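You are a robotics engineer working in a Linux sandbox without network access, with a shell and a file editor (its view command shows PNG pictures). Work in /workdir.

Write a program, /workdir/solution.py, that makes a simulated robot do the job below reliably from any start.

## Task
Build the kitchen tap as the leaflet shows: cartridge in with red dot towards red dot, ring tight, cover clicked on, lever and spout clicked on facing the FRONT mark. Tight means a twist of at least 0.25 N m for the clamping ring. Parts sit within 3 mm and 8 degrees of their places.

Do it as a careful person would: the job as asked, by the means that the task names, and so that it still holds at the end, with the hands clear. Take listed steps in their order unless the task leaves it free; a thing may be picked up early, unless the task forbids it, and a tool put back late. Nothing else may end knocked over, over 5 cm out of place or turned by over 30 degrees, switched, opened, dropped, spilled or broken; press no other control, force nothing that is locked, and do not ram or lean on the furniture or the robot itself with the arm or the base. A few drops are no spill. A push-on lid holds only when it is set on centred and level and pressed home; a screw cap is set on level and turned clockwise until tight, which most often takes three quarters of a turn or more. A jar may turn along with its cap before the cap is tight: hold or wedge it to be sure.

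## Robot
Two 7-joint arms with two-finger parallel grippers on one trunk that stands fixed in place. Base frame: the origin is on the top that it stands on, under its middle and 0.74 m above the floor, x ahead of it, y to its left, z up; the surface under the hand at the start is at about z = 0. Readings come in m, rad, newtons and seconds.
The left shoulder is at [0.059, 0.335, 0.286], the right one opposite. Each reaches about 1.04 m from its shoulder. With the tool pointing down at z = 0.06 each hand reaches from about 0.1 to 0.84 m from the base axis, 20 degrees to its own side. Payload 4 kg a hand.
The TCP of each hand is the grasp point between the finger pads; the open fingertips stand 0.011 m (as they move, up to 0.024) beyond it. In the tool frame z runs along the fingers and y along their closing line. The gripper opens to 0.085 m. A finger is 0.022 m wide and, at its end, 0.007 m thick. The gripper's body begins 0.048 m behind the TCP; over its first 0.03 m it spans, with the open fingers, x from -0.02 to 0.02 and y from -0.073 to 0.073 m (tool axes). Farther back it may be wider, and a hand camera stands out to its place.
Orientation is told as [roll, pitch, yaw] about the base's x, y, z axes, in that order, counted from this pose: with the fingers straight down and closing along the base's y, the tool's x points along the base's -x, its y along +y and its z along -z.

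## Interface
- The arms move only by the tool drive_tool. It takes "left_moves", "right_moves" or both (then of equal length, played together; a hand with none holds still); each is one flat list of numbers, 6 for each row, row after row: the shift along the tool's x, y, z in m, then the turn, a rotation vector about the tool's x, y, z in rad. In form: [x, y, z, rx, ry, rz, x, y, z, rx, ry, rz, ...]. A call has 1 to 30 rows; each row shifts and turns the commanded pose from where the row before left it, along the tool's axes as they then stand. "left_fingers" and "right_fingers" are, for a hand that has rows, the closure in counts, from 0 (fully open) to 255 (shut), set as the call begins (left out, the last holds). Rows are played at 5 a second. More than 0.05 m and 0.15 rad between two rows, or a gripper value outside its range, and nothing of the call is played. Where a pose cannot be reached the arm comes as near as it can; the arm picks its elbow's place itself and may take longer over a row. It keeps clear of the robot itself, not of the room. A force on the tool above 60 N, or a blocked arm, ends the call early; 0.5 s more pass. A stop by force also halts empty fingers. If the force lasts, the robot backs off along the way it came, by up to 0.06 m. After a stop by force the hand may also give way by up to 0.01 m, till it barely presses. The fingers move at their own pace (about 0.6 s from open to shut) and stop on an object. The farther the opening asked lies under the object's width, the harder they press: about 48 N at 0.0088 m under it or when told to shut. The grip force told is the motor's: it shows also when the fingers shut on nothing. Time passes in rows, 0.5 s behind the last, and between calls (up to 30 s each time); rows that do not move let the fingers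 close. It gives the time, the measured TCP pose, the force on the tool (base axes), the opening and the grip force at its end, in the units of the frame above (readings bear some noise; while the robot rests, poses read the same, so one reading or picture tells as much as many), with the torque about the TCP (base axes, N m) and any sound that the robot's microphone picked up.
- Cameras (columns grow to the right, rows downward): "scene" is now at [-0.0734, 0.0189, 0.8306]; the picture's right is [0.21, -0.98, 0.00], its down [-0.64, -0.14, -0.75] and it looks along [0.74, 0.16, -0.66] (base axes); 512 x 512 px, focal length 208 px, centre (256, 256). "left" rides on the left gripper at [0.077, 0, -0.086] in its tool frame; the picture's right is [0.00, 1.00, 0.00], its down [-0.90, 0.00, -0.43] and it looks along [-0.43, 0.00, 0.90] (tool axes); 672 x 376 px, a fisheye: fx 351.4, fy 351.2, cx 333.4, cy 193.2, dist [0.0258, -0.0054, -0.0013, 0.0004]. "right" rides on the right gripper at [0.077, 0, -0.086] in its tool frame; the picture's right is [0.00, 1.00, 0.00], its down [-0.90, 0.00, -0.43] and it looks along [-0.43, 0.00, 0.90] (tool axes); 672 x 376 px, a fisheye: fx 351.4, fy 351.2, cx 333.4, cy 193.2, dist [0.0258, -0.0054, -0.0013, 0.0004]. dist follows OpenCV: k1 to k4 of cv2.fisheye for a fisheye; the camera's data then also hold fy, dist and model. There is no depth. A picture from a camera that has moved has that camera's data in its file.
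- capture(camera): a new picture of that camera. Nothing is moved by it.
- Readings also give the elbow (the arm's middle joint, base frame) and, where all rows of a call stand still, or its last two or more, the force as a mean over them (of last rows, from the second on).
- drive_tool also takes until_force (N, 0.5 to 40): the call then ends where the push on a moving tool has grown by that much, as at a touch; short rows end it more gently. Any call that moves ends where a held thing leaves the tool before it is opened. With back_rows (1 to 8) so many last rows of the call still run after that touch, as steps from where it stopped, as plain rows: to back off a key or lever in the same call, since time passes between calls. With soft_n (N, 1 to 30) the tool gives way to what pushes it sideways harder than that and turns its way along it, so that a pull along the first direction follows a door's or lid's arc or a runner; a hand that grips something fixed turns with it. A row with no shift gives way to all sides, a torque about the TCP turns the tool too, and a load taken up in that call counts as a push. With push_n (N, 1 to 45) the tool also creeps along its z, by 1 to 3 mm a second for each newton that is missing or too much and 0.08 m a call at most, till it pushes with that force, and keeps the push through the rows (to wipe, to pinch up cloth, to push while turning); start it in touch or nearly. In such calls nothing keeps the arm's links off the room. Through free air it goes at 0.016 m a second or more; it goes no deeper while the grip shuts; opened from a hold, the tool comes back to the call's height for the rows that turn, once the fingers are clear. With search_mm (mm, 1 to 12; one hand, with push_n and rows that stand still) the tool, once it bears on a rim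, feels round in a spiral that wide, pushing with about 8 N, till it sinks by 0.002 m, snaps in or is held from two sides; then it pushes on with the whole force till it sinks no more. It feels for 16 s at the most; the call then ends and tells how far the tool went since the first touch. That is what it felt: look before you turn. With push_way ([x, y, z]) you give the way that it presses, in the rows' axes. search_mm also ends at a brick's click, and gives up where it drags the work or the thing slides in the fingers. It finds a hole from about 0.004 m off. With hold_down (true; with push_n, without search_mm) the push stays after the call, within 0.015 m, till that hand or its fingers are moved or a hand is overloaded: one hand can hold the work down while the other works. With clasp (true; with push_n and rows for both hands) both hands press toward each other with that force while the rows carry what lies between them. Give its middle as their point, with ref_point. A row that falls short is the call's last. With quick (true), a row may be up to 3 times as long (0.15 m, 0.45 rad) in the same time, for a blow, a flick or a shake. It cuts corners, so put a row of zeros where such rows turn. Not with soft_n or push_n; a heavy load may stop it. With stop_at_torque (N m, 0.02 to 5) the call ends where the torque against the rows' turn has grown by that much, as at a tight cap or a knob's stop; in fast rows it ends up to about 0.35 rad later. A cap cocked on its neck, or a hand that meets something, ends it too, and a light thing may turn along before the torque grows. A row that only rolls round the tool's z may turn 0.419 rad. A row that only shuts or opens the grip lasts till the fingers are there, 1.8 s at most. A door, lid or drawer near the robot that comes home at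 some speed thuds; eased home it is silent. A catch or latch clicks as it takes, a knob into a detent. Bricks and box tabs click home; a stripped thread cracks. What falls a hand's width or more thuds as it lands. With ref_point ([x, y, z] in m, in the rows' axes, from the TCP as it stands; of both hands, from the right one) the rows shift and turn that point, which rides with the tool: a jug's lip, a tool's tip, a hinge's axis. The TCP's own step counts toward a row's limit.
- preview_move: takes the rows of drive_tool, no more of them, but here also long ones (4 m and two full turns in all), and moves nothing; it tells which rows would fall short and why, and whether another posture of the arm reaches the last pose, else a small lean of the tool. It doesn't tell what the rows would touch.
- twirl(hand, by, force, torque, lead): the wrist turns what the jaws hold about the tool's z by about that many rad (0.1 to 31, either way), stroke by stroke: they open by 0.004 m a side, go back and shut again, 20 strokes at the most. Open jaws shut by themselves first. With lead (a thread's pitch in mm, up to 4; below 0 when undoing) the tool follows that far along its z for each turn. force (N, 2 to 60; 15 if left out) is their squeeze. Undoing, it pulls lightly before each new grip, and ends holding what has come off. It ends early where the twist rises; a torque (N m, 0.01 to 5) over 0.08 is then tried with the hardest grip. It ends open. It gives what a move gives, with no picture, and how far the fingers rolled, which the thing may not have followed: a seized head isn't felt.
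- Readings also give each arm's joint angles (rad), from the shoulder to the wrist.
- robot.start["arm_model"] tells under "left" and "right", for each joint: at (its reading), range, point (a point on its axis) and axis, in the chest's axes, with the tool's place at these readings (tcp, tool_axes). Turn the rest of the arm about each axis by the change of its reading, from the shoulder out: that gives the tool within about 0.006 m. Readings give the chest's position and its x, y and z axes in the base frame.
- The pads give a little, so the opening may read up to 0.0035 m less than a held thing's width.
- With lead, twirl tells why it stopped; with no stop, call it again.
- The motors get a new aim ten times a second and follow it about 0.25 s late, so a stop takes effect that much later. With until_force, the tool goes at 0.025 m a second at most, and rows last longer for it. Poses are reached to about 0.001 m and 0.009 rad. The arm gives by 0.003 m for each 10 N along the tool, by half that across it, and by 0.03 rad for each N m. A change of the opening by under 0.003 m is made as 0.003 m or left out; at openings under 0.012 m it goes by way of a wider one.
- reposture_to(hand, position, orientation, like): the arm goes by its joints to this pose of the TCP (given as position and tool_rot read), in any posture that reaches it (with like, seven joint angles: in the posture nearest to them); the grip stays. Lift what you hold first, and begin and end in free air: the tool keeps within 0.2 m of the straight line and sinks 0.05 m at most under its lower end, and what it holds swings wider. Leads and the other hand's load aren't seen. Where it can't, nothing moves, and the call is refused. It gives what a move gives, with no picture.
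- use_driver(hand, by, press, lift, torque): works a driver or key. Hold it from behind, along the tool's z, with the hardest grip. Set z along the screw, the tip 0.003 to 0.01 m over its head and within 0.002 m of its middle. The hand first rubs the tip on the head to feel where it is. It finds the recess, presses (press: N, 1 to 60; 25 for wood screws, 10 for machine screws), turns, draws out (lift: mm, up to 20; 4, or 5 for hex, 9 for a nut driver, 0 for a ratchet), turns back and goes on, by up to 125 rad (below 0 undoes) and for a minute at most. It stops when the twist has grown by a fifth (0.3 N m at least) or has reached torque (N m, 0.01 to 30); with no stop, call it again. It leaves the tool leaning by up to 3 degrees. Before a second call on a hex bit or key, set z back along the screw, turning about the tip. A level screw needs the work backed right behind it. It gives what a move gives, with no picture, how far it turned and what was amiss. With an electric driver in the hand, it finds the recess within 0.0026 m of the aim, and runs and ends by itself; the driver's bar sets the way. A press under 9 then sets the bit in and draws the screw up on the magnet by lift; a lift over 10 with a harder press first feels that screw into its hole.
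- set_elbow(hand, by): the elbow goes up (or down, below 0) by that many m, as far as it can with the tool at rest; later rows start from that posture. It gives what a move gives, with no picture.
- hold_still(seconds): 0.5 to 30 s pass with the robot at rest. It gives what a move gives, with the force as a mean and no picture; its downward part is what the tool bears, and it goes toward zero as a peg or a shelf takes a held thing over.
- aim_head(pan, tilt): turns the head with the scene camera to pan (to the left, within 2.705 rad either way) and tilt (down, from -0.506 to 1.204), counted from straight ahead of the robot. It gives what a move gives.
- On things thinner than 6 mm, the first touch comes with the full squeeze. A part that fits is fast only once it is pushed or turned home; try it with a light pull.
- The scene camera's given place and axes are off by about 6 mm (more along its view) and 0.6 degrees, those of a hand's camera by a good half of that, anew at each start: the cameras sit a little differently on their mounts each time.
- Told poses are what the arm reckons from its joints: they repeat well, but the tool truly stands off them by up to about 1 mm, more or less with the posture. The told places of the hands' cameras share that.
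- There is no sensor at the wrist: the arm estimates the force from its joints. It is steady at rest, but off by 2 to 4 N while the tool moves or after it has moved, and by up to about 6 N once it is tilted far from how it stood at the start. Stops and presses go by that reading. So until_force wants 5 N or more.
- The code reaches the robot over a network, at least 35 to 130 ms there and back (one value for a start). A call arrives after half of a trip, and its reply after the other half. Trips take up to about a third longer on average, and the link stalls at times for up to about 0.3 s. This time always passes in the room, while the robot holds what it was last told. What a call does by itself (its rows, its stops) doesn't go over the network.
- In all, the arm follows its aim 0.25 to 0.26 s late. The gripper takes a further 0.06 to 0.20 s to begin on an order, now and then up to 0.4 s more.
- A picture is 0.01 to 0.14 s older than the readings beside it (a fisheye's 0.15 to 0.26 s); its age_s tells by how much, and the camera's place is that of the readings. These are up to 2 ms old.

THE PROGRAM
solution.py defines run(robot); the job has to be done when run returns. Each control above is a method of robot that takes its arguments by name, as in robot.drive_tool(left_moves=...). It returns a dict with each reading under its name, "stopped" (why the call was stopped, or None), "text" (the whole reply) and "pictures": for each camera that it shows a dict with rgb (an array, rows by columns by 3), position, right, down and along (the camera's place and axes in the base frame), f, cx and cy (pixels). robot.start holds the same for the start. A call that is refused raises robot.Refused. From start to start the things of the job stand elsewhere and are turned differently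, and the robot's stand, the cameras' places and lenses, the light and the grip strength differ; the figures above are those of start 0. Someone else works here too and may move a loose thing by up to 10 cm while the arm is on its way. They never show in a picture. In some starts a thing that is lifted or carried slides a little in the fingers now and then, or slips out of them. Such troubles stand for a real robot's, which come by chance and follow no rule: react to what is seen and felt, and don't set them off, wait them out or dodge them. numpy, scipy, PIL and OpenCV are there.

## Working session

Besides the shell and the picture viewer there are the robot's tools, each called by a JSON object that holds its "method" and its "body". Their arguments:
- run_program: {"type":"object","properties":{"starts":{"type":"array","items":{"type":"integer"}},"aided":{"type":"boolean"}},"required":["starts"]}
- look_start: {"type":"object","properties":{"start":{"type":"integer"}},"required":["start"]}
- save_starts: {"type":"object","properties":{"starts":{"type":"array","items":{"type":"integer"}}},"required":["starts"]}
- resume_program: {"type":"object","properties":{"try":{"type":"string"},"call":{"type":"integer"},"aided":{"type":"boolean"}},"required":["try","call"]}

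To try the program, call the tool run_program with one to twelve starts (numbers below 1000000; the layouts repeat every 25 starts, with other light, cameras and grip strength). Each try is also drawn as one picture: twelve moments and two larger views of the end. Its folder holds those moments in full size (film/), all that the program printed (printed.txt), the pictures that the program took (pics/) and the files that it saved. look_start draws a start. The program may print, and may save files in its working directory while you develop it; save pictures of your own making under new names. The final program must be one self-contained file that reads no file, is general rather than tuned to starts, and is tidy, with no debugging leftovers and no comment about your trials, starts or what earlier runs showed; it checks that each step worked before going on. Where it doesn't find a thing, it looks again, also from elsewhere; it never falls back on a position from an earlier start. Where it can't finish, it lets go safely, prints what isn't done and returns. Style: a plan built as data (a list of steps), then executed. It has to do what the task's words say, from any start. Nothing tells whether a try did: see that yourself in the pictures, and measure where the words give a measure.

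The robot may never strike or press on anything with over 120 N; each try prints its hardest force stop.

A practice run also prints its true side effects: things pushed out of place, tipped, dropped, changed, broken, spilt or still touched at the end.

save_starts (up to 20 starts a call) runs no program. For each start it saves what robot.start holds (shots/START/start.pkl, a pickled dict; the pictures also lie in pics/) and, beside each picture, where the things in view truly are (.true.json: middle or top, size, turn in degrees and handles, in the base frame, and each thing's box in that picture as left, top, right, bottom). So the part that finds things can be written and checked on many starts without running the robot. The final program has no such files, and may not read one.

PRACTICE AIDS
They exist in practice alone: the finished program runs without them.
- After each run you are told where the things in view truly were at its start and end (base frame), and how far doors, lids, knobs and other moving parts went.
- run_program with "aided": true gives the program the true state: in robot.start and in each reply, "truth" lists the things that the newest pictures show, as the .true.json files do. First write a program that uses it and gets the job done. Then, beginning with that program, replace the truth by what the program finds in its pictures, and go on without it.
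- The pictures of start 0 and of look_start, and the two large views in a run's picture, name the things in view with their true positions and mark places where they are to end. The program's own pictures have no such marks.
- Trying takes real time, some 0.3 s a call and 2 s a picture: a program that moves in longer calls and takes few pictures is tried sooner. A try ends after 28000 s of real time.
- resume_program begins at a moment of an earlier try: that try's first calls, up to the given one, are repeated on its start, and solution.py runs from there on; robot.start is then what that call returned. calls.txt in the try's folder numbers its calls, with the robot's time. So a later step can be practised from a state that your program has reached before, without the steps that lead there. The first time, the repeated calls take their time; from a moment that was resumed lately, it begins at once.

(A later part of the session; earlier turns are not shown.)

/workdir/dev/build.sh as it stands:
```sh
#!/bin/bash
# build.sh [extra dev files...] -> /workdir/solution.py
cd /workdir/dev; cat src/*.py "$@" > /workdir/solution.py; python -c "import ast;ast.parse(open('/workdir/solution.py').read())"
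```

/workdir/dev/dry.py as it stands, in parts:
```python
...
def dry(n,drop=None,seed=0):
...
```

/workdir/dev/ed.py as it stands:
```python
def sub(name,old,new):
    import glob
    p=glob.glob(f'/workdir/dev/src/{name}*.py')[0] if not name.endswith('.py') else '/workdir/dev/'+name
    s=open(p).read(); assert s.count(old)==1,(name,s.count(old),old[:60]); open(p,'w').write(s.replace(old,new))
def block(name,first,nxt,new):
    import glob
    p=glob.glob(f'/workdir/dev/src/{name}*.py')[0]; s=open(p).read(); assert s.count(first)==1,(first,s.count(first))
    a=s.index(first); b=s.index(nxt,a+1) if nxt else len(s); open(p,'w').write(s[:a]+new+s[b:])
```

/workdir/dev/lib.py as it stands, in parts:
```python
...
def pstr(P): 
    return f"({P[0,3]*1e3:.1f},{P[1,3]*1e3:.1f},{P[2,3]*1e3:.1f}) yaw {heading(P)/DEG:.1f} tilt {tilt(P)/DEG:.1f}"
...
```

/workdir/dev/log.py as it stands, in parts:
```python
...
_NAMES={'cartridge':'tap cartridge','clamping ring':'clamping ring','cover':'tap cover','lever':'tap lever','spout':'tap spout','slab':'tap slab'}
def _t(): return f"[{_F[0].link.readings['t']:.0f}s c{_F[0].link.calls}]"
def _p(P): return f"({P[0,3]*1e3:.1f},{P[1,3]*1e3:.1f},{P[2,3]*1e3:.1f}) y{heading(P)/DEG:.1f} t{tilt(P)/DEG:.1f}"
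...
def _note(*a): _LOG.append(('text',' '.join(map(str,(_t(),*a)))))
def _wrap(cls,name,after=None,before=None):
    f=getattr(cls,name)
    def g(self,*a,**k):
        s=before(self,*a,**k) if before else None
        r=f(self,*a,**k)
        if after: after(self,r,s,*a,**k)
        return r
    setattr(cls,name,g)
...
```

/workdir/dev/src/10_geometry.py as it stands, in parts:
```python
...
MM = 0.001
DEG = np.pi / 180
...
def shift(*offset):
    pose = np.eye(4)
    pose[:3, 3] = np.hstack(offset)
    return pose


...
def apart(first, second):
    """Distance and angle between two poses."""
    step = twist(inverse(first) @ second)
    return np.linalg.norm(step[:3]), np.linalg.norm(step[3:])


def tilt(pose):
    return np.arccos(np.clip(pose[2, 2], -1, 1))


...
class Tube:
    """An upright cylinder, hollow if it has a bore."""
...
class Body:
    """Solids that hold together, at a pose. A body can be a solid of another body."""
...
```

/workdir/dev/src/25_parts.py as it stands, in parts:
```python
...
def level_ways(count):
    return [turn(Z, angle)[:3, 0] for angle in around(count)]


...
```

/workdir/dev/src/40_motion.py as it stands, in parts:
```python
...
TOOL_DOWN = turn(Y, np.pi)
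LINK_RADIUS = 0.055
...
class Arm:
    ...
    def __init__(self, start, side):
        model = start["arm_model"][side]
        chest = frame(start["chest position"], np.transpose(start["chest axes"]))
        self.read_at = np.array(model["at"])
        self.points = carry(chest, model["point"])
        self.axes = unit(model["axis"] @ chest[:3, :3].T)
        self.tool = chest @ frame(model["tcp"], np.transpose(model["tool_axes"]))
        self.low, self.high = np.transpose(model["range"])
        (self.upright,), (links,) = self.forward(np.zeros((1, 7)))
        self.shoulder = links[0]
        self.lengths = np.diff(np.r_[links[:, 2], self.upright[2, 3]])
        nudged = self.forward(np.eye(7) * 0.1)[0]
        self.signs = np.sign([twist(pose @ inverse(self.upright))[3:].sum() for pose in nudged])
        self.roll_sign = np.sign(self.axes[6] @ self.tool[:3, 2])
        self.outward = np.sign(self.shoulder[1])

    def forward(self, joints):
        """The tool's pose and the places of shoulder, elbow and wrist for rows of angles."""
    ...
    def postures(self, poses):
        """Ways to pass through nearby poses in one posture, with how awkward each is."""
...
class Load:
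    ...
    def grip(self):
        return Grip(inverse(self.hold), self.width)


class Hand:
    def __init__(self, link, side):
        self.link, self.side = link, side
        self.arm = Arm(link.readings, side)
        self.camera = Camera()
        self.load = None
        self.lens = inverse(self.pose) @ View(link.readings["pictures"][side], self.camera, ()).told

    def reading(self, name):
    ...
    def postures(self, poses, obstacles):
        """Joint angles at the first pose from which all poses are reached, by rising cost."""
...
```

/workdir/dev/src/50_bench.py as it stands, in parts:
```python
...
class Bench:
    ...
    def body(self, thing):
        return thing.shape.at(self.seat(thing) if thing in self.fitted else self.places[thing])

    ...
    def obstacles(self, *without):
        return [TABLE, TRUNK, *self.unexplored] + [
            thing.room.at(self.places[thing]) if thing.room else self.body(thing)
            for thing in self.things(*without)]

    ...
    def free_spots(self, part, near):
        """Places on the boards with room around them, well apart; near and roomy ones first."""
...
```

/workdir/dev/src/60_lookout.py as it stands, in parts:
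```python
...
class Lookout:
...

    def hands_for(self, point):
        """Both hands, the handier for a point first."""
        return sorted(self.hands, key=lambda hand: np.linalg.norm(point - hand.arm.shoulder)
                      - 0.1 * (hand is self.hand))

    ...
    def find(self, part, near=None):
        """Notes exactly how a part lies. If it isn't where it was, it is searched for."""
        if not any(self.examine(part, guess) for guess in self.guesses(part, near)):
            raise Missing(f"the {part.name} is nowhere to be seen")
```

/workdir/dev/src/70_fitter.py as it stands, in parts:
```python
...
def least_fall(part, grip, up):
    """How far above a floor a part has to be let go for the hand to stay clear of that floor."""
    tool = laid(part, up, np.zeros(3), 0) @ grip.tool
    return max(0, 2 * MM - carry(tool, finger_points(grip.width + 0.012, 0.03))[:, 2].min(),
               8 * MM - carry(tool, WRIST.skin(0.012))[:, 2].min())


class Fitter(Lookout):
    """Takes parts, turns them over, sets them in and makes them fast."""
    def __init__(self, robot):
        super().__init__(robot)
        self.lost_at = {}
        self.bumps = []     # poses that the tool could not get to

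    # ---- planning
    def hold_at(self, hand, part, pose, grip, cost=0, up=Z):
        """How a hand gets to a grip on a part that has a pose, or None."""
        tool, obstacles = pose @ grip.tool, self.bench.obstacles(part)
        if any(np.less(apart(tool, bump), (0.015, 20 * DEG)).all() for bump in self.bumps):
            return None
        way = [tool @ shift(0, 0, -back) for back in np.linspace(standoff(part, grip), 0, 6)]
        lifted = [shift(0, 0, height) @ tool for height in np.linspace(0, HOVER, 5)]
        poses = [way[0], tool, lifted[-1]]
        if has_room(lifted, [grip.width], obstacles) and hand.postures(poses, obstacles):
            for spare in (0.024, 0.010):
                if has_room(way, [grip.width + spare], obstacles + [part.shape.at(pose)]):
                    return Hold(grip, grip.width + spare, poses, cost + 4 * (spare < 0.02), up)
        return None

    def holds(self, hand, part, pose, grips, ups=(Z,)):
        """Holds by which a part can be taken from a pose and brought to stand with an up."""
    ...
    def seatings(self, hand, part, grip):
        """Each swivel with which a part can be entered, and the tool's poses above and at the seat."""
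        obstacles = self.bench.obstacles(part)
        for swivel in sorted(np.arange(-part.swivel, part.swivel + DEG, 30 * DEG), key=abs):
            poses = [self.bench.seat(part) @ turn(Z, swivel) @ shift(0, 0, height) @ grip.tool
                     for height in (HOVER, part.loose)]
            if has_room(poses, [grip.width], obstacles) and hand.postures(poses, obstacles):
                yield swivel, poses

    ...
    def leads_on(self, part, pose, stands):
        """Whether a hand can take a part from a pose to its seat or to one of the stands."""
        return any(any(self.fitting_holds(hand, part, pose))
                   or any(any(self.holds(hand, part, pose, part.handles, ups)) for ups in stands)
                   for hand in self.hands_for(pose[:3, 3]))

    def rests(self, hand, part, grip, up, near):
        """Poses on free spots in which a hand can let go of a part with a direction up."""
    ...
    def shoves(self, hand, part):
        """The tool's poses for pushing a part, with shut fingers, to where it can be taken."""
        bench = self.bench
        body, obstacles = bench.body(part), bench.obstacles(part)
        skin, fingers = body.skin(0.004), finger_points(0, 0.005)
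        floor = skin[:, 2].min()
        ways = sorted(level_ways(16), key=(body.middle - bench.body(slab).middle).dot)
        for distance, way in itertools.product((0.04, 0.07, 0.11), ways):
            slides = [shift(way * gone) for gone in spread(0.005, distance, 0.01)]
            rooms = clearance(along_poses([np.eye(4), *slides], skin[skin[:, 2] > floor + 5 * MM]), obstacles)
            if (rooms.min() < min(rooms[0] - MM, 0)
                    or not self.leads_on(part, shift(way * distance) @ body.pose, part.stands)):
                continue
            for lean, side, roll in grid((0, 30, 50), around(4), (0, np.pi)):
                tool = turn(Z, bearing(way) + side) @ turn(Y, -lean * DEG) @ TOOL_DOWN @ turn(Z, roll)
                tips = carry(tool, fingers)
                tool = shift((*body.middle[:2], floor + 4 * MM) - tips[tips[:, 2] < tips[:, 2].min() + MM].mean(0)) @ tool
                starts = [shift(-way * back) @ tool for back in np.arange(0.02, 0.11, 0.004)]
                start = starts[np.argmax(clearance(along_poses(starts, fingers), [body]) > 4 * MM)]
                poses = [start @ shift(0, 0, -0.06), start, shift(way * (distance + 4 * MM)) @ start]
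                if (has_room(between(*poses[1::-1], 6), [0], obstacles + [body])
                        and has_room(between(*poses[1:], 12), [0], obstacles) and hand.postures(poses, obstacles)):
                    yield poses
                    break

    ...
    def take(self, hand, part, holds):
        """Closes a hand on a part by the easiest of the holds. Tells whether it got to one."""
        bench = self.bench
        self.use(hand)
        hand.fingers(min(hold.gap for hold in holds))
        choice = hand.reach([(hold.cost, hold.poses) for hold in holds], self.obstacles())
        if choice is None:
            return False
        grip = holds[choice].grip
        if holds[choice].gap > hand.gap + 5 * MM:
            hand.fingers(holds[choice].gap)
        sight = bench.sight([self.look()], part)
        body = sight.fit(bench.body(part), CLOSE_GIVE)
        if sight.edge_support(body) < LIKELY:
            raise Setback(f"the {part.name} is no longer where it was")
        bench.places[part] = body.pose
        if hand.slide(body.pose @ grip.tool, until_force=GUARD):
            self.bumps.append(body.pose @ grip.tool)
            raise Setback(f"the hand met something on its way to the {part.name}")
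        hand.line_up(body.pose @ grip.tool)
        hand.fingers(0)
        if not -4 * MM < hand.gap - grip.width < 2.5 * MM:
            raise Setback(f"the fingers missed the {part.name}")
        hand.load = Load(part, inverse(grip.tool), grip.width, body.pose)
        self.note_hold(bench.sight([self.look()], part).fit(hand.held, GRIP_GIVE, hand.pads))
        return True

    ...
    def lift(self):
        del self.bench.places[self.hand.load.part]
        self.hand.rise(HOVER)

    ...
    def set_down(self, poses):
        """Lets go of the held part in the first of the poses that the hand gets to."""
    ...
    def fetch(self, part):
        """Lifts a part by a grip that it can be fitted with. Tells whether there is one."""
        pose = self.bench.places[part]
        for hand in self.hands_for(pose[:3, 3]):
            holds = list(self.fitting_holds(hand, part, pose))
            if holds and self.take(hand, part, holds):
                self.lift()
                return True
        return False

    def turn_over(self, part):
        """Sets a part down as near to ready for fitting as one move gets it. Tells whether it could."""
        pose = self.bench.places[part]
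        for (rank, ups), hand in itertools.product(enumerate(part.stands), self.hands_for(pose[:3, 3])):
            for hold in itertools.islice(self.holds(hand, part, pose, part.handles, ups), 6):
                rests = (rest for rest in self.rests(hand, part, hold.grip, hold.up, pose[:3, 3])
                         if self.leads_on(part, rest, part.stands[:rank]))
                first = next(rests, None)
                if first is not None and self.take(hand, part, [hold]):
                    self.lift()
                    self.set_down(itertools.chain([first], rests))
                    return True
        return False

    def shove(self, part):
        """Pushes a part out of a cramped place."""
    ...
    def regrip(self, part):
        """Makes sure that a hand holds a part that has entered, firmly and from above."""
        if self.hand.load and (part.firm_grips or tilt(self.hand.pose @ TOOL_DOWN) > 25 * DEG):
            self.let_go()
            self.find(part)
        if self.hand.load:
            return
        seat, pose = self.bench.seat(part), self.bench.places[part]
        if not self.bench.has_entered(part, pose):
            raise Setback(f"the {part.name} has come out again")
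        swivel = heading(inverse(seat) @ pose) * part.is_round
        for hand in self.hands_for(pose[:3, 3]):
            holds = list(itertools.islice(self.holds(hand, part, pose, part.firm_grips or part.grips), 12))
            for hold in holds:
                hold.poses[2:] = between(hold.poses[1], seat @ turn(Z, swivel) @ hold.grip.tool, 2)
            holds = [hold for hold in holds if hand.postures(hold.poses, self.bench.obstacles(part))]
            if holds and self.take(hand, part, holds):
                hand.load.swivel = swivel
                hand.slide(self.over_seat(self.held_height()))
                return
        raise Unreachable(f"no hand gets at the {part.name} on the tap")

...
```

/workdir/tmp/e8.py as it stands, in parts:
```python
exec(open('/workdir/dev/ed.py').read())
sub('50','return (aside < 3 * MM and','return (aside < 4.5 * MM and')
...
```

```bash
cd /workdir; cat > /tmp/e.py <<'E'
exec(open('/workdir/dev/ed.py').read())
sub('40','''        self.outward = np.sign(self.shoulder[1])
''','''        self.outward = np.sign(self.shoulder[1])
        self.post = Body(Tube(LINK_RADIUS / MM, (0, 600), at=self.shoulder[:2] / MM))
''')
sub('40','''        self.load = None
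        self.lens''','''        self.load = None
        self.dead_ends = []     # poses that it could not get to
        self.lens''')
sub('60','''    def hands_for(self, point):''','''    def surroundings(self, hand, part):
        """What a hand has to keep clear of while it works on a part and the other is parked."""
        return self.bench.obstacles(part) + [each.arm.post for each in self.hands if each is not hand]

    def hands_for(self, point):''')
sub('70','''        self.bumps = []     # poses that the tool could not get to
''','')
sub('70','''        tool, obstacles = pose @ grip.tool, self.bench.obstacles(part)
        if any(np.less(apart(tool, bump), (0.015, 20 * DEG)).all() for bump in self.bumps):''','''        tool, obstacles = pose @ grip.tool, self.surroundings(hand, part)
        if any(np.less(apart(tool, end), (0.015, 20 * DEG)).all() for end in hand.dead_ends):''')
sub('70','''        obstacles = self.bench.obstacles(part)
        for swivel''','''        obstacles = self.surroundings(hand, part)
        for swivel''')
sub('70','body, obstacles = bench.body(part), bench.obstacles(part)','body, obstacles = bench.body(part), self.surroundings(hand, part)')
sub('70','hand.postures(hold.poses, self.bench.obstacles(part))]','hand.postures(hold.poses, self.surroundings(hand, part))]')
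sub('70','''        if choice is None:
            return False
        grip''','''        if choice is None:
            hand.dead_ends += [hold.poses[1] for hold in holds]
            return False
        grip''')
sub('70','self.bumps.append(','hand.dead_ends.append(')
E
python /tmp/e.py; export OMP_NUM_THREADS=1; (timeout 570 python dev/dry.py "range(25)" cartridge 3 > tmp/dry_cartridge.txt 2>&1 &  timeout 570 python dev/dry.py "range(25)" cover 2 > tmp/dry_cover.txt 2>&1; wait); for p in cartridge cover; do echo == $p; grep -c OK tmp/dry_$p.txt; cat tmp/dry_$p.txt | grep -v "slipped out" | awk '$3!="OK" || /noway|SHOVE/ || $4+0>175 || $5+0>25' | cut -c1-170; done
```

```text
== cartridge
70
9 0 FAIL 1461c 104s car:r0 car:r15 noway noway car:r15 car:r15 car:r15 car:r15 car:r15 car:r15 car:r15 car:r15 car:r15 car:r15 car:r15 car:r15 car:r15 car:r15 car:r15 car
     Setback: the cartridge will not stand upright x9 
     NOT done: cartridge in, red dot towards red dot
10 0 FAIL 1457c 94s car:l0 car:r15 car:r15 car:r15 car:r15 car:r15 car:r15 car:r15 car:r15 car:r15 car:r15 car:r15 car:r15 car:r15 car:r15 car:r15 car:r15 car:r15 car:r15
     Setback: the cartridge will not stand upright x9 
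     NOT done: cartridge in, red dot towards red dot
10 1 OK  166c 9s car:l0 car:r15 noway car:l30 car:l0 cartridge up[1. 0. 0.] (192.5,-126.2,26.5) yaw 72.4 tilt 90.0 
12 1 OK  149c 10s car:r0 SHOVE44/30 car:l33 car:l0 cartridge up[1. 0. 0.] (304.7,-183.8,26.5) yaw 24.3 tilt 90.0 
23 2 OK  167c 8s car:r45 car:r30 noway car:l30 car:l0 cartridge up[1. 0. 0.] (168.6,-244.1,17.5) yaw 37.6 tilt 90.0 
== cover
50
18 0 OK  184c 13s cov:r0 cov:r45 cov:r30 cov:l33 cov:r0 cover up[-0. -0. -1.] (254.2,-165.9,26.9) yaw 0.0 tilt 180.0 
```

```bash
cd /workdir
cat > tmp/nw.py <<'E'
exec(open('/workdir/dev/dry.py').read().split("if __name__")[0])
_to=Fitter.turn_over; cnt=[0]
def to(self,part):
    pose=self.bench.places[part]; w=sys.stdout.write
    w(f'at {pstr(pose)} axis {pose[:3,2].round(2)}\n')
    for hand in self.hands:
        H=list(self.holds(hand,part,pose,part.handles,part.stands[0])); w(f'  {hand.side}: {len(H)} holds\n')
        for h in H[:8]:
            R=list(self.rests(hand,part,h.grip,h.up,pose[:3,3])); T=pose@h.grip.tool
            w(f'     lean {tilt(T@TOOL_DOWN)/DEG:.0f} cam {"up" if T[2,0]>0 else "down"} rests {len(R)} leading {sum(self.leads_on(part,r,[]) for r in R[:10])}\n')
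    w(f'  spots {np.round(self.bench.free_spots(part,pose[:3,3]),2)[:,:2].tolist()}\n')
    cnt[0]+=1
    if cnt[0]>=3: raise KeyboardInterrupt
    return _to(self,part)
Fitter.turn_over=to
for n,p in((9,cartridge),(10,cartridge)):
    cnt[0]=0
    try: dry(n,p,0)
    except KeyboardInterrupt: globals().pop('print'); print(n,_took)
E
OMP_NUM_THREADS=1 python tmp/nw.py
```

```text
at (351.6,-233.4,26.5) yaw 47.4 tilt 90.0 axis [-0.68 -0.74  0.  ]
  left: 0 holds
  right: 0 holds
  spots [[0.23, -0.21], [0.17, -0.16], [0.24, -0.06], [0.68, 0.12], [0.73, 0.16], [0.69, 0.2], [0.65, 0.25], [0.61, 0.29]]
at (262.7,-206.6,25.5) yaw 0.0 tilt 90.0 axis [-1.  0.  0.]
  left: 6 holds
     lean 45 cam down rests 17 leading 10
     lean 45 cam up rests 15 leading 10
     lean 60 cam up rests 23 leading 10
     lean 45 cam down rests 18 leading 10
     lean 45 cam up rests 17 leading 10
     lean 60 cam up rests 23 leading 10
  right: 0 holds
  spots [[0.23, -0.21], [0.17, -0.16], [0.24, -0.06], [0.68, 0.12], [0.73, 0.16], [0.69, 0.2], [0.65, 0.25], [0.61, 0.29]]
at (262.7,-206.6,25.5) yaw 0.0 tilt 90.0 axis [-1.  0.  0.]
  left: 0 holds
  right: 0 holds
  spots [[0.23, -0.21], [0.17, -0.16], [0.24, -0.06], [0.68, 0.12], [0.73, 0.16], [0.69, 0.2], [0.65, 0.25], [0.61, 0.29]]
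9 ['car:r0', 'car:r15', 'noway', 'noway', 'car:r15']
at (191.8,-112.3,26.5) yaw 89.4 tilt 90.0 axis [-0.01 -1.    0.  ]
  left: 0 holds
  right: 0 holds
  spots [[0.12, -0.1], [0.17, -0.17], [0.22, -0.03], [0.27, -0.09], [0.57, 0.11], [0.54, 0.16], [0.54, 0.22], [0.63, 0.13]]
at (155.8,-101.5,25.5) yaw -0.0 tilt 90.0 axis [-1.  0.  0.]
  left: 0 holds
  right: 0 holds
  spots [[0.12, -0.1], [0.17, -0.17], [0.22, -0.03], [0.27, -0.09], [0.57, 0.11], [0.56, 0.18], [0.63, 0.13], [0.53, 0.23]]
at (155.8,-101.5,25.5) yaw -0.0 tilt 90.0 axis [-1.  0.  0.]
  left: 0 holds
  right: 0 holds
  spots [[0.12, -0.1], [0.17, -0.17], [0.22, -0.03], [0.27, -0.09], [0.57, 0.11], [0.56, 0.18], [0.63, 0.13], [0.53, 0.23]]
10 ['car:l0', 'car:r15', 'car:r15']
```

```bash
cd /workdir; cat > /tmp/e.py <<'E'
exec(open('/workdir/dev/ed.py').read())
sub('10','''def tilt(pose):''','''def is_among(pose, others):
    """Whether a pose is much the same as one of some others."""
    return any(np.less(apart(pose, other), (0.015, 20 * DEG)).all() for other in others)


def tilt(pose):''')
sub('70','''any(np.less(apart(tool, end), (0.015, 20 * DEG)).all() for end in hand.dead_ends)''','is_among(tool, hand.dead_ends)')
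sub('70','''        self.lost_at = {}
''','''        self.lost_at = {}
        self.poor_rests = []    # poses from which a part could not be fitted at once
''')
sub('70','''        pose = self.bench.places[part]
        for (rank, ups), hand in''','''        pose = self.bench.places[part]
        self.poor_rests.append(pose)
        for (rank, ups), hand in''')
sub('70','''                         if self.leads_on(part, rest, part.stands[:rank]))''','''                         if not is_among(rest, self.poor_rests)
                         and self.leads_on(part, rest, part.stands[:rank]))''')
E
python /tmp/e.py; export OMP_NUM_THREADS=1; (timeout 560 python dev/dry.py "[9,10,23,12,24]" cartridge 6 > tmp/dry_cartridge.txt 2>&1 &  timeout 560 python dev/dry.py "range(25)" spout 1 > tmp/dry_spout.txt 2>&1; wait); for p in cartridge spout; do echo == $p; grep -c OK tmp/dry_$p.txt; cat tmp/dry_$p.txt | grep -v "slipped out" | awk '$3!="OK" || /noway|SHOVE/ || $4+0>155 || $5+0>25' | cut -c1-190; done
```

```text
== cartridge
30
9 0 OK  191c 13s car:r0 car:r15 noway noway car:r15 noway car:l30 car:l0 cartridge up[1. 0. 0.] (351.6,-233.4,26.5) yaw 47.4 tilt 90.0 
9 1 OK  160c 8s car:r0 car:r21 car:r45 car:l0 cartridge up[1. 0. 0.] (288.8,-148.6,26.5) yaw 61.7 tilt 90.0 
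9 4 OK  185c 9s car:r0 car:r0 car:r0 car:l30 car:l0 cartridge up[1. 0. 0.] (296.0,-183.5,26.5) yaw 6.6 tilt 90.0 
10 0 OK  209c 13s car:l0 car:r15 car:r15 car:r15 car:l30 car:l0 cartridge up[1. 0. 0.] (191.8,-112.3,26.5) yaw 89.4 tilt 90.0 
10 1 OK  166c 8s car:l0 car:r15 noway car:l30 car:l0 cartridge up[1. 0. 0.] (192.5,-126.2,26.5) yaw 72.4 tilt 90.0 
     Setback: the hand finds no way to the tap with the cartridge x1
23 2 OK  167c 9s car:r45 car:r30 noway car:l30 car:l0 cartridge up[1. 0. 0.] (168.6,-244.1,17.5) yaw 37.6 tilt 90.0 
12 1 OK  149c 10s car:r0 SHOVE44/30 car:l33 car:l0 cartridge up[1. 0. 0.] (304.7,-183.8,26.5) yaw 24.3 tilt 90.0 
24 0 OK  160c 8s car:r0 car:r0 car:l30 car:r0 cartridge up[1. 0. 0.] (372.5,-259.7,26.5) yaw 0.7 tilt 90.0 
24 1 OK  206c 13s car:r0 car:r15 noway noway car:r15 car:r15 car:l30 car:r0 cartridge up[1. 0. 0.] (362.3,-266.8,26.5) yaw 14.0 tilt 90.0 
24 5 OK  216c 17s car:r0 SHOVE44/0 car:r15 noway noway car:r15 car:r15 car:l30 car:r0 cartridge up[1. 0. 0.] (307.9,-155.5,26.5) yaw 33.1 tilt 90.0 
== spout
25
```

```bash
cd /workdir; cat > tmp/nw.py <<'E'
exec(open('/workdir/dev/dry.py').read().split("if __name__")[0])
_to=Fitter.turn_over; cnt=[0]
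def to(self,part):
    pose0=self.bench.places[part]; w=sys.stdout.write
    w(f'at {pstr(pose0)} axis {pose0[:3,2].round(2)}\n')
    for dz in (0,1):
      pose=shift(0,0,dz*MM)@pose0
      for hand in self.hands:
        H=list(self.holds(hand,part,pose,part.handles,part.stands[0])); w(f'  dz{dz} {hand.side}: {len(H)} holds '+' '.join(f'{tilt(pose@h.grip.tool@TOOL_DOWN)/DEG:.0f}{"u" if (pose@h.grip.tool)[2,0]>0 else "d"}/{sum(1 for _ in itertools.islice(self.rests(hand,part,h.grip,h.up,pose[:3,3]),3))}' for h in H[:8])+'\n')
    return _to(self,part)
Fitter.turn_over=to
for n,p,s in((10,cartridge,0),(9,cartridge,4),(24,cartridge,1)): dry(n,p,s)
E
OMP_NUM_THREADS=1 python tmp/nw.py; grep -B1 "no way to the tap" tmp/dry_cartridge.txt | cut -c1-200
```

```text
at (191.8,-112.3,26.5) yaw 89.4 tilt 90.0 axis [-0.01 -1.    0.  ]
  dz0 left: 0 holds 
  dz0 right: 0 holds 
  dz1 left: 0 holds 
  dz1 right: 0 holds 
at (155.8,-101.5,25.5) yaw -0.0 tilt 90.0 axis [-1.  0.  0.]
  dz0 left: 0 holds 
  dz0 right: 0 holds 
  dz1 left: 1 holds 33d/3
  dz1 right: 0 holds 
at (121.8,-70.5,25.5) yaw 90.0 tilt 90.0 axis [ 0. -1.  0.]
  dz0 left: 0 holds 
  dz0 right: 0 holds 
  dz1 left: 1 holds 33d/3
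  dz1 right: 0 holds 
at (239.8,-5.1,25.5) yaw 45.0 tilt 90.0 axis [-0.71 -0.71  0.  ]
  dz0 left: 2 holds 30d/3 30d/3
  dz0 right: 0 holds 
  dz1 left: 3 holds 30d/3 30d/3 33d/3
  dz1 right: 0 holds 
10 0 OK  209c 23s car:l0 car:r15 car:r15 car:r15 car:l30 car:l0 cartridge up[1. 0. 0.] (191.8,-112.3,26.5) yaw 89.4 tilt 90.0 
     Setback: the cartridge slipped out of the fingers x1
at (296.0,-183.5,26.5) yaw 6.6 tilt 90.0 axis [-0.99 -0.12  0.  ]
  dz0 left: 0 holds 
  dz0 right: 0 holds 
  dz1 left: 0 holds 
  dz1 right: 0 holds 
at (273.5,-62.8,25.5) yaw -0.0 tilt 90.0 axis [-1. -0.  0.]
  dz0 left: 0 holds 
  dz0 right: 0 holds 
  dz1 left: 1 holds 33d/3
  dz1 right: 0 holds 
at (262.9,-40.3,25.5) yaw 45.0 tilt 90.0 axis [-0.71 -0.71  0.  ]
  dz0 left: 2 holds 30d/3 30d/3
  dz0 right: 0 holds 
  dz1 left: 4 holds 30d/3 30d/3 33d/3 33d/3
  dz1 right: 0 holds 
9 4 OK  185c 16s car:r0 car:r0 car:r0 car:l30 car:l0 cartridge up[1. 0. 0.] (296.0,-183.5,26.5) yaw 6.6 tilt 90.0 
     Setback: the cartridge slipped out of the fingers x1
at (362.3,-266.8,26.5) yaw 14.0 tilt 90.0 axis [-0.97 -0.24  0.  ]
  dz0 left: 0 holds 
  dz0 right: 0 holds 
  dz1 left: 0 holds 
  dz1 right: 0 holds 
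at (286.1,-201.2,25.5) yaw 0.0 tilt 90.0 axis [-1.  0.  0.]
  dz0 left: 4 holds 45d/3 45u/3 45d/3 45u/3
  dz0 right: 0 holds 
  dz1 left: 5 holds 45d/3 45u/3 45d/3 45u/3 33d/3
  dz1 right: 0 holds 
at (252.2,-170.2,25.5) yaw 90.0 tilt 90.0 axis [-0. -1.  0.]
  dz0 left: 0 holds 
  dz0 right: 0 holds 
  dz1 left: 0 holds 
  dz1 right: 1 holds 33d/3
at (277.7,-224.6,25.5) yaw -45.0 tilt 90.0 axis [-0.71  0.71  0.  ]
  dz0 left: 2 holds 30d/3 30d/3
  dz0 right: 0 holds 
  dz1 left: 4 holds 30d/3 30d/3 33d/3 33d/3
  dz1 right: 1 holds 33d/3
24 1 OK  206c 23s car:r0 car:r15 noway noway car:r15 car:r15 car:l30 car:r0 cartridge up[1. 0. 0.] (362.3,-266.8,26.5) yaw 14.0 tilt 90.0 
     Setback: the cartridge slipped out of the fingers x1
     Setback: the cartridge slipped out of the fingers x1 
     Setback: the hand finds no way to the tap with the cartridge x1
```

```bash
cd /workdir; cat > /tmp/e.py <<'E'
exec(open('/workdir/dev/ed.py').read())
sub('70','''                rests = (rest for rest in self.rests(''','''                settled = shift(0, 0, -least_fall(part, hold.grip, hold.up) - 1.5 * MM)
                rests = (rest for rest in self.rests(''')
sub('70','self.leads_on(part, rest, part.stands[:rank]))','self.leads_on(part, settled @ rest, part.stands[:rank]))')
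E
python /tmp/e.py; export OMP_NUM_THREADS=1; (timeout 570 python dev/dry.py "[9,10,23,12,24,6]" cartridge 6 > tmp/dry_cartridge.txt 2>&1 &  timeout 570 python dev/dry.py "range(25)" lever 1 > tmp/dry_lever.txt 2>&1; wait); for p in cartridge lever; do echo == $p; grep -c OK tmp/dry_$p.txt; cat tmp/dry_$p.txt | grep -v "slipped out" | awk '$3!="OK" || /noway|SHOVE/ || $4+0>175 || $5+0>25' | cut -c1-190; done; grep -B2 "no way to the tap" tmp/dry_cartridge.txt | cut -c1-200
```

```text
== cartridge
36
9 0 OK  191c 13s car:r0 car:r15 noway noway car:r15 noway car:l30 car:l0 cartridge up[1. 0. 0.] (351.6,-233.4,26.5) yaw 47.4 tilt 90.0 
10 0 OK  166c 11s car:l0 car:r15 noway car:l30 car:l0 cartridge up[1. 0. 0.] (191.8,-112.3,26.5) yaw 89.4 tilt 90.0 
10 1 OK  166c 9s car:l0 car:r15 noway car:l30 car:l0 cartridge up[1. 0. 0.] (192.5,-126.2,26.5) yaw 72.4 tilt 90.0 
     Setback: the hand finds no way to the tap with the cartridge x1
23 2 OK  167c 9s car:r45 car:r30 noway car:l30 car:l0 cartridge up[1. 0. 0.] (168.6,-244.1,17.5) yaw 37.6 tilt 90.0 
12 1 OK  149c 10s car:r0 SHOVE44/30 car:l33 car:l0 cartridge up[1. 0. 0.] (304.7,-183.8,26.5) yaw 24.3 tilt 90.0 
24 1 OK  185c 12s car:r0 car:r15 noway noway car:r15 car:l30 car:r0 cartridge up[1. 0. 0.] (362.3,-266.8,26.5) yaw 14.0 tilt 90.0 
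24 5 OK  195c 16s car:r0 SHOVE44/0 car:r15 noway noway car:r15 car:l30 car:r0 cartridge up[1. 0. 0.] (307.9,-155.5,26.5) yaw 33.1 tilt 90.0 
== lever
25
1 0 OK  191c 8s lev:l2 lev:l25 lev:l30 lev:r45 lev:r12 lever up[-1. -0. -0.] (616.5,206.3,22.1) yaw -145.4 tilt 90.0 
2 0 OK  199c 9s lev:l2 lev:l0 lev:l30 lev:r30 lev:r12 lever up[-0. -0. -1.] (563.5,221.2,32.1) yaw 0.0 tilt 180.0 
4 0 OK  214c 26s lev:l2 SHOVE44/30 lev:l15 lev:l30 lev:l30 lev:r12 lever up[-1. -0. -0.] (599.8,214.3,22.1) yaw 56.4 tilt 90.0 
8 0 OK  198c 11s lev:l11 lev:l0 lev:l45 lev:l30 lev:r12 lever up[-0. -0. -1.] (587.3,217.2,32.1) yaw 0.0 tilt 180.0 
9 0 OK  189c 12s lev:l2 lev:l35 lev:r30 lev:r45 lev:r12 lever up[1. 0. 0.] (604.8,224.3,22.1) yaw 179.2 tilt 90.0 
10 0 OK  154c 13s lev:l11 SHOVE44/50 lev:l18 lev:l12 lever up[0.  0.2 1. ] (516.9,249.4,12.4) yaw 68.7 tilt 12.4 
11 0 OK  176c 10s lev:l2 lev:r60 lev:l60 lev:l12 lever up[-0. -0. -1.] (613.1,242.2,32.1) yaw 0.0 tilt 180.0 
12 0 OK  193c 9s lev:l2 lev:l0 lev:l30 lev:r45 lev:r12 lever up[-1. -0. -0.] (521.3,191.4,22.1) yaw 129.8 tilt 90.0 
13 0 OK  198c 8s lev:l2 lev:l0 lev:l30 lev:r45 lev:r12 lever up[1. 0. 0.] (557.5,105.8,22.1) yaw 177.6 tilt 90.0 
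14 0 OK  197c 9s lev:l2 lev:l0 lev:l30 lev:l30 lev:r12 lever up[-0. -0. -1.] (486.7,31.9,59.1) yaw 0.0 tilt 180.0 
15 0 OK  191c 10s lev:l2 lev:l25 lev:l35 lev:r30 lev:r12 lever up[-1. -0. -0.] (654.8,216.8,22.1) yaw -117.0 tilt 90.0 
19 0 OK  179c 10s lev:l2 lev:l45 lev:l60 lev:l12 lever up[-0. -0. -1.] (504.9,258.8,32.1) yaw 0.0 tilt 180.0 
21 0 OK  195c 8s lev:l2 lev:l0 lev:l30 lev:r30 lev:r12 lever up[-0. -0. -1.] (596.5,189.3,32.1) yaw 0.0 tilt 180.0 
22 0 OK  194c 10s lev:l2 lev:l0 lev:l30 lev:r45 lev:r12 lever up[-1. -0. -0.] (521.7,213.5,22.1) yaw 68.5 tilt 90.0 
10 5 OK  140c 8s car:l0 car:l0 car:l0 cartridge up[0. 0. 1.] (148.2,-230.0,5.0) yaw -20.1 tilt 0.0 
     Setback: the cartridge slipped out of the fingers x1 
     Setback: the hand finds no way to the tap with the cartridge x1
```

```bash
cd /workdir; cat > dev/flip.py <<'E'

# ---- dev: lays each disc upside down first and shoves lying parts, to rehearse the recovery
_perform=perform; _SEEN=set()
def _lay(f,part,ups):
    f.find(part); pose=f.bench.places[part]
    for hand in f.hands_for(pose[:3,3]):
        for hold in itertools.islice(f.holds(hand,part,pose,part.handles,ups),6):
            rests=[r for r in itertools.islice(f.rests(hand,part,hold.grip,hold.up,pose[:3,3]),30) if any(any(f.holds(h,part,r,part.handles,[-Z])) for h in f.hands) or len(ups)==1][:4]
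            if rests and f.take(hand,part,[hold]):
                f.lift(); f.set_down(rests); print(_t(),'laid',part.name,_p(f.bench.places[part])); return
def perform(f,step):
    part=step.part
    if part not in _SEEN:
        _SEEN.add(part)
        if part.is_round:
            _lay(f,part,level_ways(24)); _lay(f,part,[-Z])
        f.find(part)
        if part is not spout and tilt(f.bench.places[part])>8*DEG:
            was=f.bench.places[part]; f.shove(part); hoped=f.bench.places[part]; f.find(part)
            print(_t(),'shoved',_p(was),'->',_p(f.bench.places[part]),'hoped',_p(hoped))
    _perform(f,step)
def _ex(self,r,s,part,guess):
    x=_TRUE.get(_NAMES[part.name]); _note('  examine',part.name,r,'middle',(self.bench.body(part).middle*1e3).round() if r else '','true',x and (x['centre'],x['yaw'],x['tilt']))
_wrap(Lookout,'examine',_ex)
E
dev/build.sh log.py flip.py; cp -r dev/src dev/src_041
```

```text
(no output)
```

{"method": "run_program", "body": {"starts": [323,307,300,303], "aided": true}}

```text
start 323: the program ran to its end; ended at 2079 s after 1022 calls; force stops 0; side effects: none; picture: runs/041_start323/film.png
truly, at the start (base frame, m): tap slab middle [0.483, -0.023, 0.047], turned -52.0 degrees; tap cartridge middle [0.341, -0.293, 0.026], turned 57.0 degrees; clamping ring middle [0.337, -0.174, 0.016], turned 54.0 degrees; tap cover middle [0.231, -0.148, 0.018], turned 54.0 degrees; tap lever middle [0.61, 0.195, 0.029], turned 43.0 degrees; tap spout middle [0.684, 0.248, 0.08], turned 43.0 degrees; tap leaflet middle [0.242, 0.17, 0.133], turned 42.0 degrees; valve parts board middle [0.267, -0.175, 0.009], turned 54.0 degrees; spout parts board middle [0.654, 0.214, 0.018], turned 43.0 degrees
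truly, at the end (base frame, m): tap slab middle [0.483, -0.023, 0.047], turned -52.0 degrees; tap cover middle [0.531, -0.051, 0.095], turned 161.0 degrees; tap lever middle [0.5, -0.075, 0.121], turned -53.0 degrees; tap spout middle [0.421, -0.013, 0.116], turned -50.0 degrees
[214s c73] shove cartridge (312.9,-274.8,26.2) y161.0 t90.4
[259s c87] shoved (312.9,-274.8,26.2) y161.0 t90.4 -> (316.9,-252.9,26.1) y-173.0 t90.0 hoped (329.7,-234.4,26.2) y161.0 t90.4
[280s c93] turn over cartridge (316.7,-253.1,25.7) y-169.6 t90.1
Done: cartridge in, red dot towards red dot
[578s c246] laid clamping ring (339.2,-148.4,33.4) y44.9 t90.4
[681s c296] laid clamping ring (343.4,-155.5,27.6) y-40.2 t179.7
[705s c306] shove clamping ring (343.1,-154.9,21.8) y-158.6 t179.8
[747s c319] shoved (343.1,-154.9,21.8) y-158.6 t179.8 -> (372.4,-124.0,20.5) y-115.9 t159.9 hoped (375.0,-123.6,21.8) y-158.6 t179.8
[765s c325] turn over clamping ring (372.4,-124.2,20.4) y-72.5 t160.8
[841s c369] turn over clamping ring (359.9,-159.4,31.6) y-74.9 t90.0
Done: clamping ring tight
[1252s c589] laid cover (217.9,-138.4,35.3) y90.1 t89.8
[1335s c632] laid cover (672.6,107.5,28.3) y-151.8 t179.9
[1360s c645] shove cover (672.2,107.7,26.4) y3.5 t179.6
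[1399s c660] shoved (672.2,107.7,26.4) y3.5 t179.6 -> (641.7,77.8,25.1) y41.7 t160.1 hoped (641.3,77.0,26.4) y3.5 t179.6
[1420s c666] turn over cover (641.7,77.9,25.0) y38.9 t159.4
[1502s c711] turn over cover (360.7,-191.3,34.3) y164.3 t89.9
Done: cover clicked on
Done: lever clicked on, facing FRONT
Done: spout clicked in, facing FRONT
[2079s c1008] cpu 332s

start 307: the program ran to its end; ended at 2177 s after 1037 calls; force stops 0; side effects: none; picture: runs/041_start307/film.png
truly, at the start (base frame, m): tap slab middle [0.419, 0.071, 0.047], turned -133.0 degrees; tap cartridge middle [0.268, -0.178, 0.052], turned 47.0 degrees; clamping ring middle [0.325, -0.117, 0.016], turned 47.0 degrees; tap cover middle [0.223, -0.08, 0.018], turned 47.0 degrees; tap lever middle [0.558, 0.193, 0.015], turned 64.0 degrees; tap spout middle [0.629, 0.269, 0.08], turned 45.0 degrees; tap leaflet middle [0.27, 0.272, 0.133], turned 40.0 degrees; spout parts board middle [0.601, 0.233, 0.018], turned 45.0 degrees; valve parts board middle [0.256, -0.11, 0.009], turned 47.0 degrees
truly, at the end (base frame, m): tap slab middle [0.419, 0.071, 0.047], turned -133.0 degrees; tap cover middle [0.398, 0.019, 0.095], turned -1.0 degrees; tap lever middle [0.37, 0.045, 0.121], turned -133.0 degrees; tap spout middle [0.419, 0.133, 0.116], turned -131.0 degrees; tap leaflet middle [0.27, 0.272, 0.133], turned 40.0 degrees
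Done: cartridge in, red dot towards red dot
[493s c197] laid clamping ring (326.8,-95.6,35.7) y-179.9 t90.2
[586s c244] laid clamping ring (289.3,-59.5,27.4) y-100.7 t179.8
[610s c254] shove clamping ring (289.2,-59.0,22.1) y148.8 t179.6
[655s c273] shoved (289.2,-59.0,22.1) y148.8 t179.6 -> (310.4,-20.7,20.2) y-80.8 t159.3 hoped (320.6,-27.9,22.1) y148.8 t179.6
[674s c279] turn over clamping ring (310.5,-21.3,20.2) y-91.0 t160.5
[751s c322] turn over clamping ring (341.2,-106.4,31.2) y-30.1 t89.9
Setback: the clamping ring slipped out of the fingers
[873s c389]
Done: clamping ring tight
Setback: the cover slipped out of the fingers
[1191s c559]
Setback: the cover is no longer where it was
[1239s c579]
Setback: the cover slipped out of the fingers
[1317s c619]
Done: cover clicked on
[1474s c707] shove lever (523.6,210.7,11.1) y64.3 t10.9
[1516s c722] shoved (523.6,210.7,11.1) y64.3 t10.9 -> (505.1,190.2,13.8) y52.6 t90.0 hoped (493.3,179.2,11.1) y64.3 t10.9
[1538s c728] turn over lever (504.8,190.2,13.6) y52.5 t90.5
[1538s c728] shove lever (504.8,190.2,13.6) y52.5 t90.5
[1582s c740] turn over lever (448.4,230.3,13.7) y60.7 t90.3
Setback: the lever slipped out of the fingers
[1616s c759]
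[1665s c775] turn over lever (466.1,225.4,8.3) y47.3 t29.8
[1665s c775] shove lever (466.1,225.4,8.3) y47.3 t29.8
[1702s c787] turn over lever (434.1,248.6,1.7) y48.4 t10.8
[1702s c787] shove lever (434.1,248.6,1.7) y48.4 t10.8
Setback: the lever lies where it can't be taken
[1702s c787]
[1732s c793] turn over lever (434.3,248.6,2.4) y48.5 t11.3
Done: lever clicked on, facing FRONT
Done: spout clicked in, facing FRONT
[2177s c1013] cpu 408s

start 300: the program ran to its end; ended at 1833 s after 930 calls; force stops 0; side effects: none; picture: runs/041_start300/film.png
truly, at the start (base frame, m): tap slab middle [0.54, 0.009, 0.047], turned 6.0 degrees; tap cartridge middle [0.568, -0.271, 0.052], turned 80.0 degrees; clamping ring middle [0.586, -0.174, 0.016], turned -144.0 degrees; tap cover middle [0.477, -0.212, 0.018], turned 80.0 degrees; tap lever middle [0.496, 0.161, 0.011], turned 26.0 degrees; tap spout middle [0.505, 0.335, 0.08], turned 90.0 degrees; tap leaflet middle [0.249, -0.057, 0.133], turned 88.0 degrees; valve parts board middle [0.521, -0.22, 0.009], turned 80.0 degrees; spout parts board middle [0.51, 0.29, 0.018], turned 90.0 degrees
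truly, at the end (base frame, m): tap slab middle [0.54, 0.009, 0.047], turned 6.0 degrees; tap cover middle [0.59, 0.034, 0.095], turned 107.0 degrees; tap lever middle [0.593, -0.004, 0.121], turned 5.0 degrees; tap spout middle [0.497, -0.038, 0.116], turned 7.0 degrees
Done: cartridge in, red dot towards red dot
Setback: there is no place to set the clamping ring down
[401s c167]
Done: clamping ring tight
[753s c358] laid cover (465.4,-200.6,34.0) y0.2 t90.3
[849s c406] laid cover (424.6,-243.3,28.1) y71.7 t179.9
[872s c417] shove cover (424.7,-241.6,25.4) y-47.5 t179.7
[909s c429] shoved (424.7,-241.6,25.4) y-47.5 t179.7 -> (440.0,-208.3,25.6) y56.3 t179.5 hoped (442.4,-201.1,25.4) y-47.5 t179.7
[927s c435] turn over cover (439.8,-208.3,25.5) y-18.3 t179.6
[1026s c489] turn over cover (457.1,-238.7,34.1) y60.1 t90.3
[1115s c535] turn over cover (464.1,-249.0,25.5) y-78.3 t179.6
[1182s c573] turn over cover (473.3,-243.9,34.0) y46.2 t89.2
Done: cover clicked on
[1398s c689] shove lever (478.7,196.4,10.7) y26.5 t17.0
[1433s c701] shoved (478.7,196.4,10.7) y26.5 t17.0 -> (507.8,189.1,8.4) y13.4 t14.9 hoped (519.8,178.9,10.7) y26.5 t17.0
Done: lever clicked on, facing FRONT
Done: spout clicked in, facing FRONT
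[1832s c879] cpu 290s

start 303: the program ran to its end; ended at 2296 s after 1172 calls; force stops 0; side effects: none; picture: runs/041_start303/film.png
truly, at the start (base frame, m): tap slab middle [0.468, 0.001, 0.047], turned 43.0 degrees; tap cartridge middle [0.315, -0.215, 0.052], turned 45.0 degrees; clamping ring middle [0.374, -0.155, 0.016], turned 45.0 degrees; tap cover middle [0.274, -0.114, 0.018], turned 45.0 degrees; tap lever middle [0.583, 0.178, 0.015], turned -52.0 degrees; tap spout middle [0.67, 0.244, 0.08], turned 56.0 degrees; tap leaflet middle [0.34, 0.277, 0.133], turned 41.0 degrees; spout parts board middle [0.649, 0.204, 0.018], turned 56.0 degrees; valve parts board middle [0.306, -0.146, 0.009], turned 45.0 degrees
truly, at the end (base frame, m): tap slab middle [0.468, 0.001, 0.047], turned 43.0 degrees; tap cartridge middle [0.493, 0.05, 0.087], turned 43.0 degrees; clamping ring middle [0.493, 0.051, 0.093], turned 44.0 degrees; tap cover middle [0.238, -0.16, 0.035], turned 109.0 degrees; tap lever middle [0.583, 0.178, 0.015], turned -52.0 degrees; tap spout middle [0.67, 0.244, 0.08], turned 56.0 degrees; tap leaflet middle [0.34, 0.277, 0.133], turned 41.0 degrees
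Setback: the cartridge slipped out of the fingers
[256s c97]
Done: cartridge in, red dot towards red dot
[521s c226] laid clamping ring (339.9,-87.7,40.1) y0.2 t89.6
[629s c282] laid clamping ring (353.6,-138.7,21.5) y-169.6 t179.6
[641s c289] shove clamping ring (353.1,-137.8,21.8) y1.4 t179.8
[682s c302] shoved (353.1,-137.8,21.8) y1.4 t179.8 -> (379.6,-111.0,21.8) y-92.8 t178.4 hoped (384.3,-106.5,21.8) y1.4 t179.8
[700s c308] turn over clamping ring (379.6,-111.0,21.8) y-84.0 t178.1
Setback: the clamping ring slipped out of the fingers
[726s c326]
[769s c342] turn over clamping ring (378.6,-109.2,21.4) y-80.9 t178.4
[840s c382] turn over clamping ring (376.9,-154.9,30.6) y0.1 t89.9
Done: clamping ring tight
[1210s c593] laid cover (266.0,-98.3,34.2) y89.8 t90.2
[1273s c635] laid cover (255.6,-96.0,29.0) y127.4 t179.8
[1296s c645] shove cover (257.1,-96.7,25.4) y-110.2 t177.8
[1334s c658] shoved (257.1,-96.7,25.4) y-110.2 t177.8 -> (290.9,-82.9,24.6) y133.6 t179.1 hoped (298.6,-79.4,25.4) y-110.2 t177.8
[1350s c664] turn over cover (291.3,-83.2,24.6) y39.7 t177.6
Setback: the cover slipped out of the fingers
[1382s c685]
[1418s c701] turn over cover (136.3,6.0,16.9) y-27.3 t178.6
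[1498s c743] turn over cover (235.8,-87.0,34.0) y46.9 t87.9
Setback: there is no place to set the cover down
[1535s c762]
[1572s c785] turn over cover (234.2,-85.6,33.5) y47.5 t88.0
Setback: there is no place to set the cover down
[1607s c804]
[1644s c827] turn over cover (244.1,-92.7,32.8) y47.9 t87.9
Setback: the cover slipped out of the fingers
[1679s c847]
[1725s c864] turn over cover (212.9,-139.1,25.2) y-98.9 t178.6
Setback: the cover slipped out of the fingers
[1760s c883]
[1798s c899] turn over cover (197.3,-267.5,16.4) y-114.8 t178.6
Setback: the cover slipped out of the fingers
[1824s c917]
[1866s c933] turn over cover (197.9,-262.1,16.3) y162.4 t178.7
[2019s c998] turn over cover (244.1,-157.0,34.3) y19.6 t90.6
Setback: there is no place to set the cover down
[2056s c1017]
[2092s c1040] turn over cover (244.5,-155.0,34.8) y20.2 t92.2
Setback: there is no place to set the cover down
[2126s c1059]
[2163s c1082] turn over cover (245.1,-158.4,34.3) y19.4 t89.7
Setback: there is no place to set the cover down
[2198s c1101]
[2235s c1124] turn over cover (246.3,-158.6,35.3) y20.7 t90.9
Setback: there is no place to set the cover down
NOT done: cover clicked on
NOT done: lever clicked on, facing FRONT
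NOT done: spout clicked in, facing FRONT
[2296s c1162] cpu 384s
```

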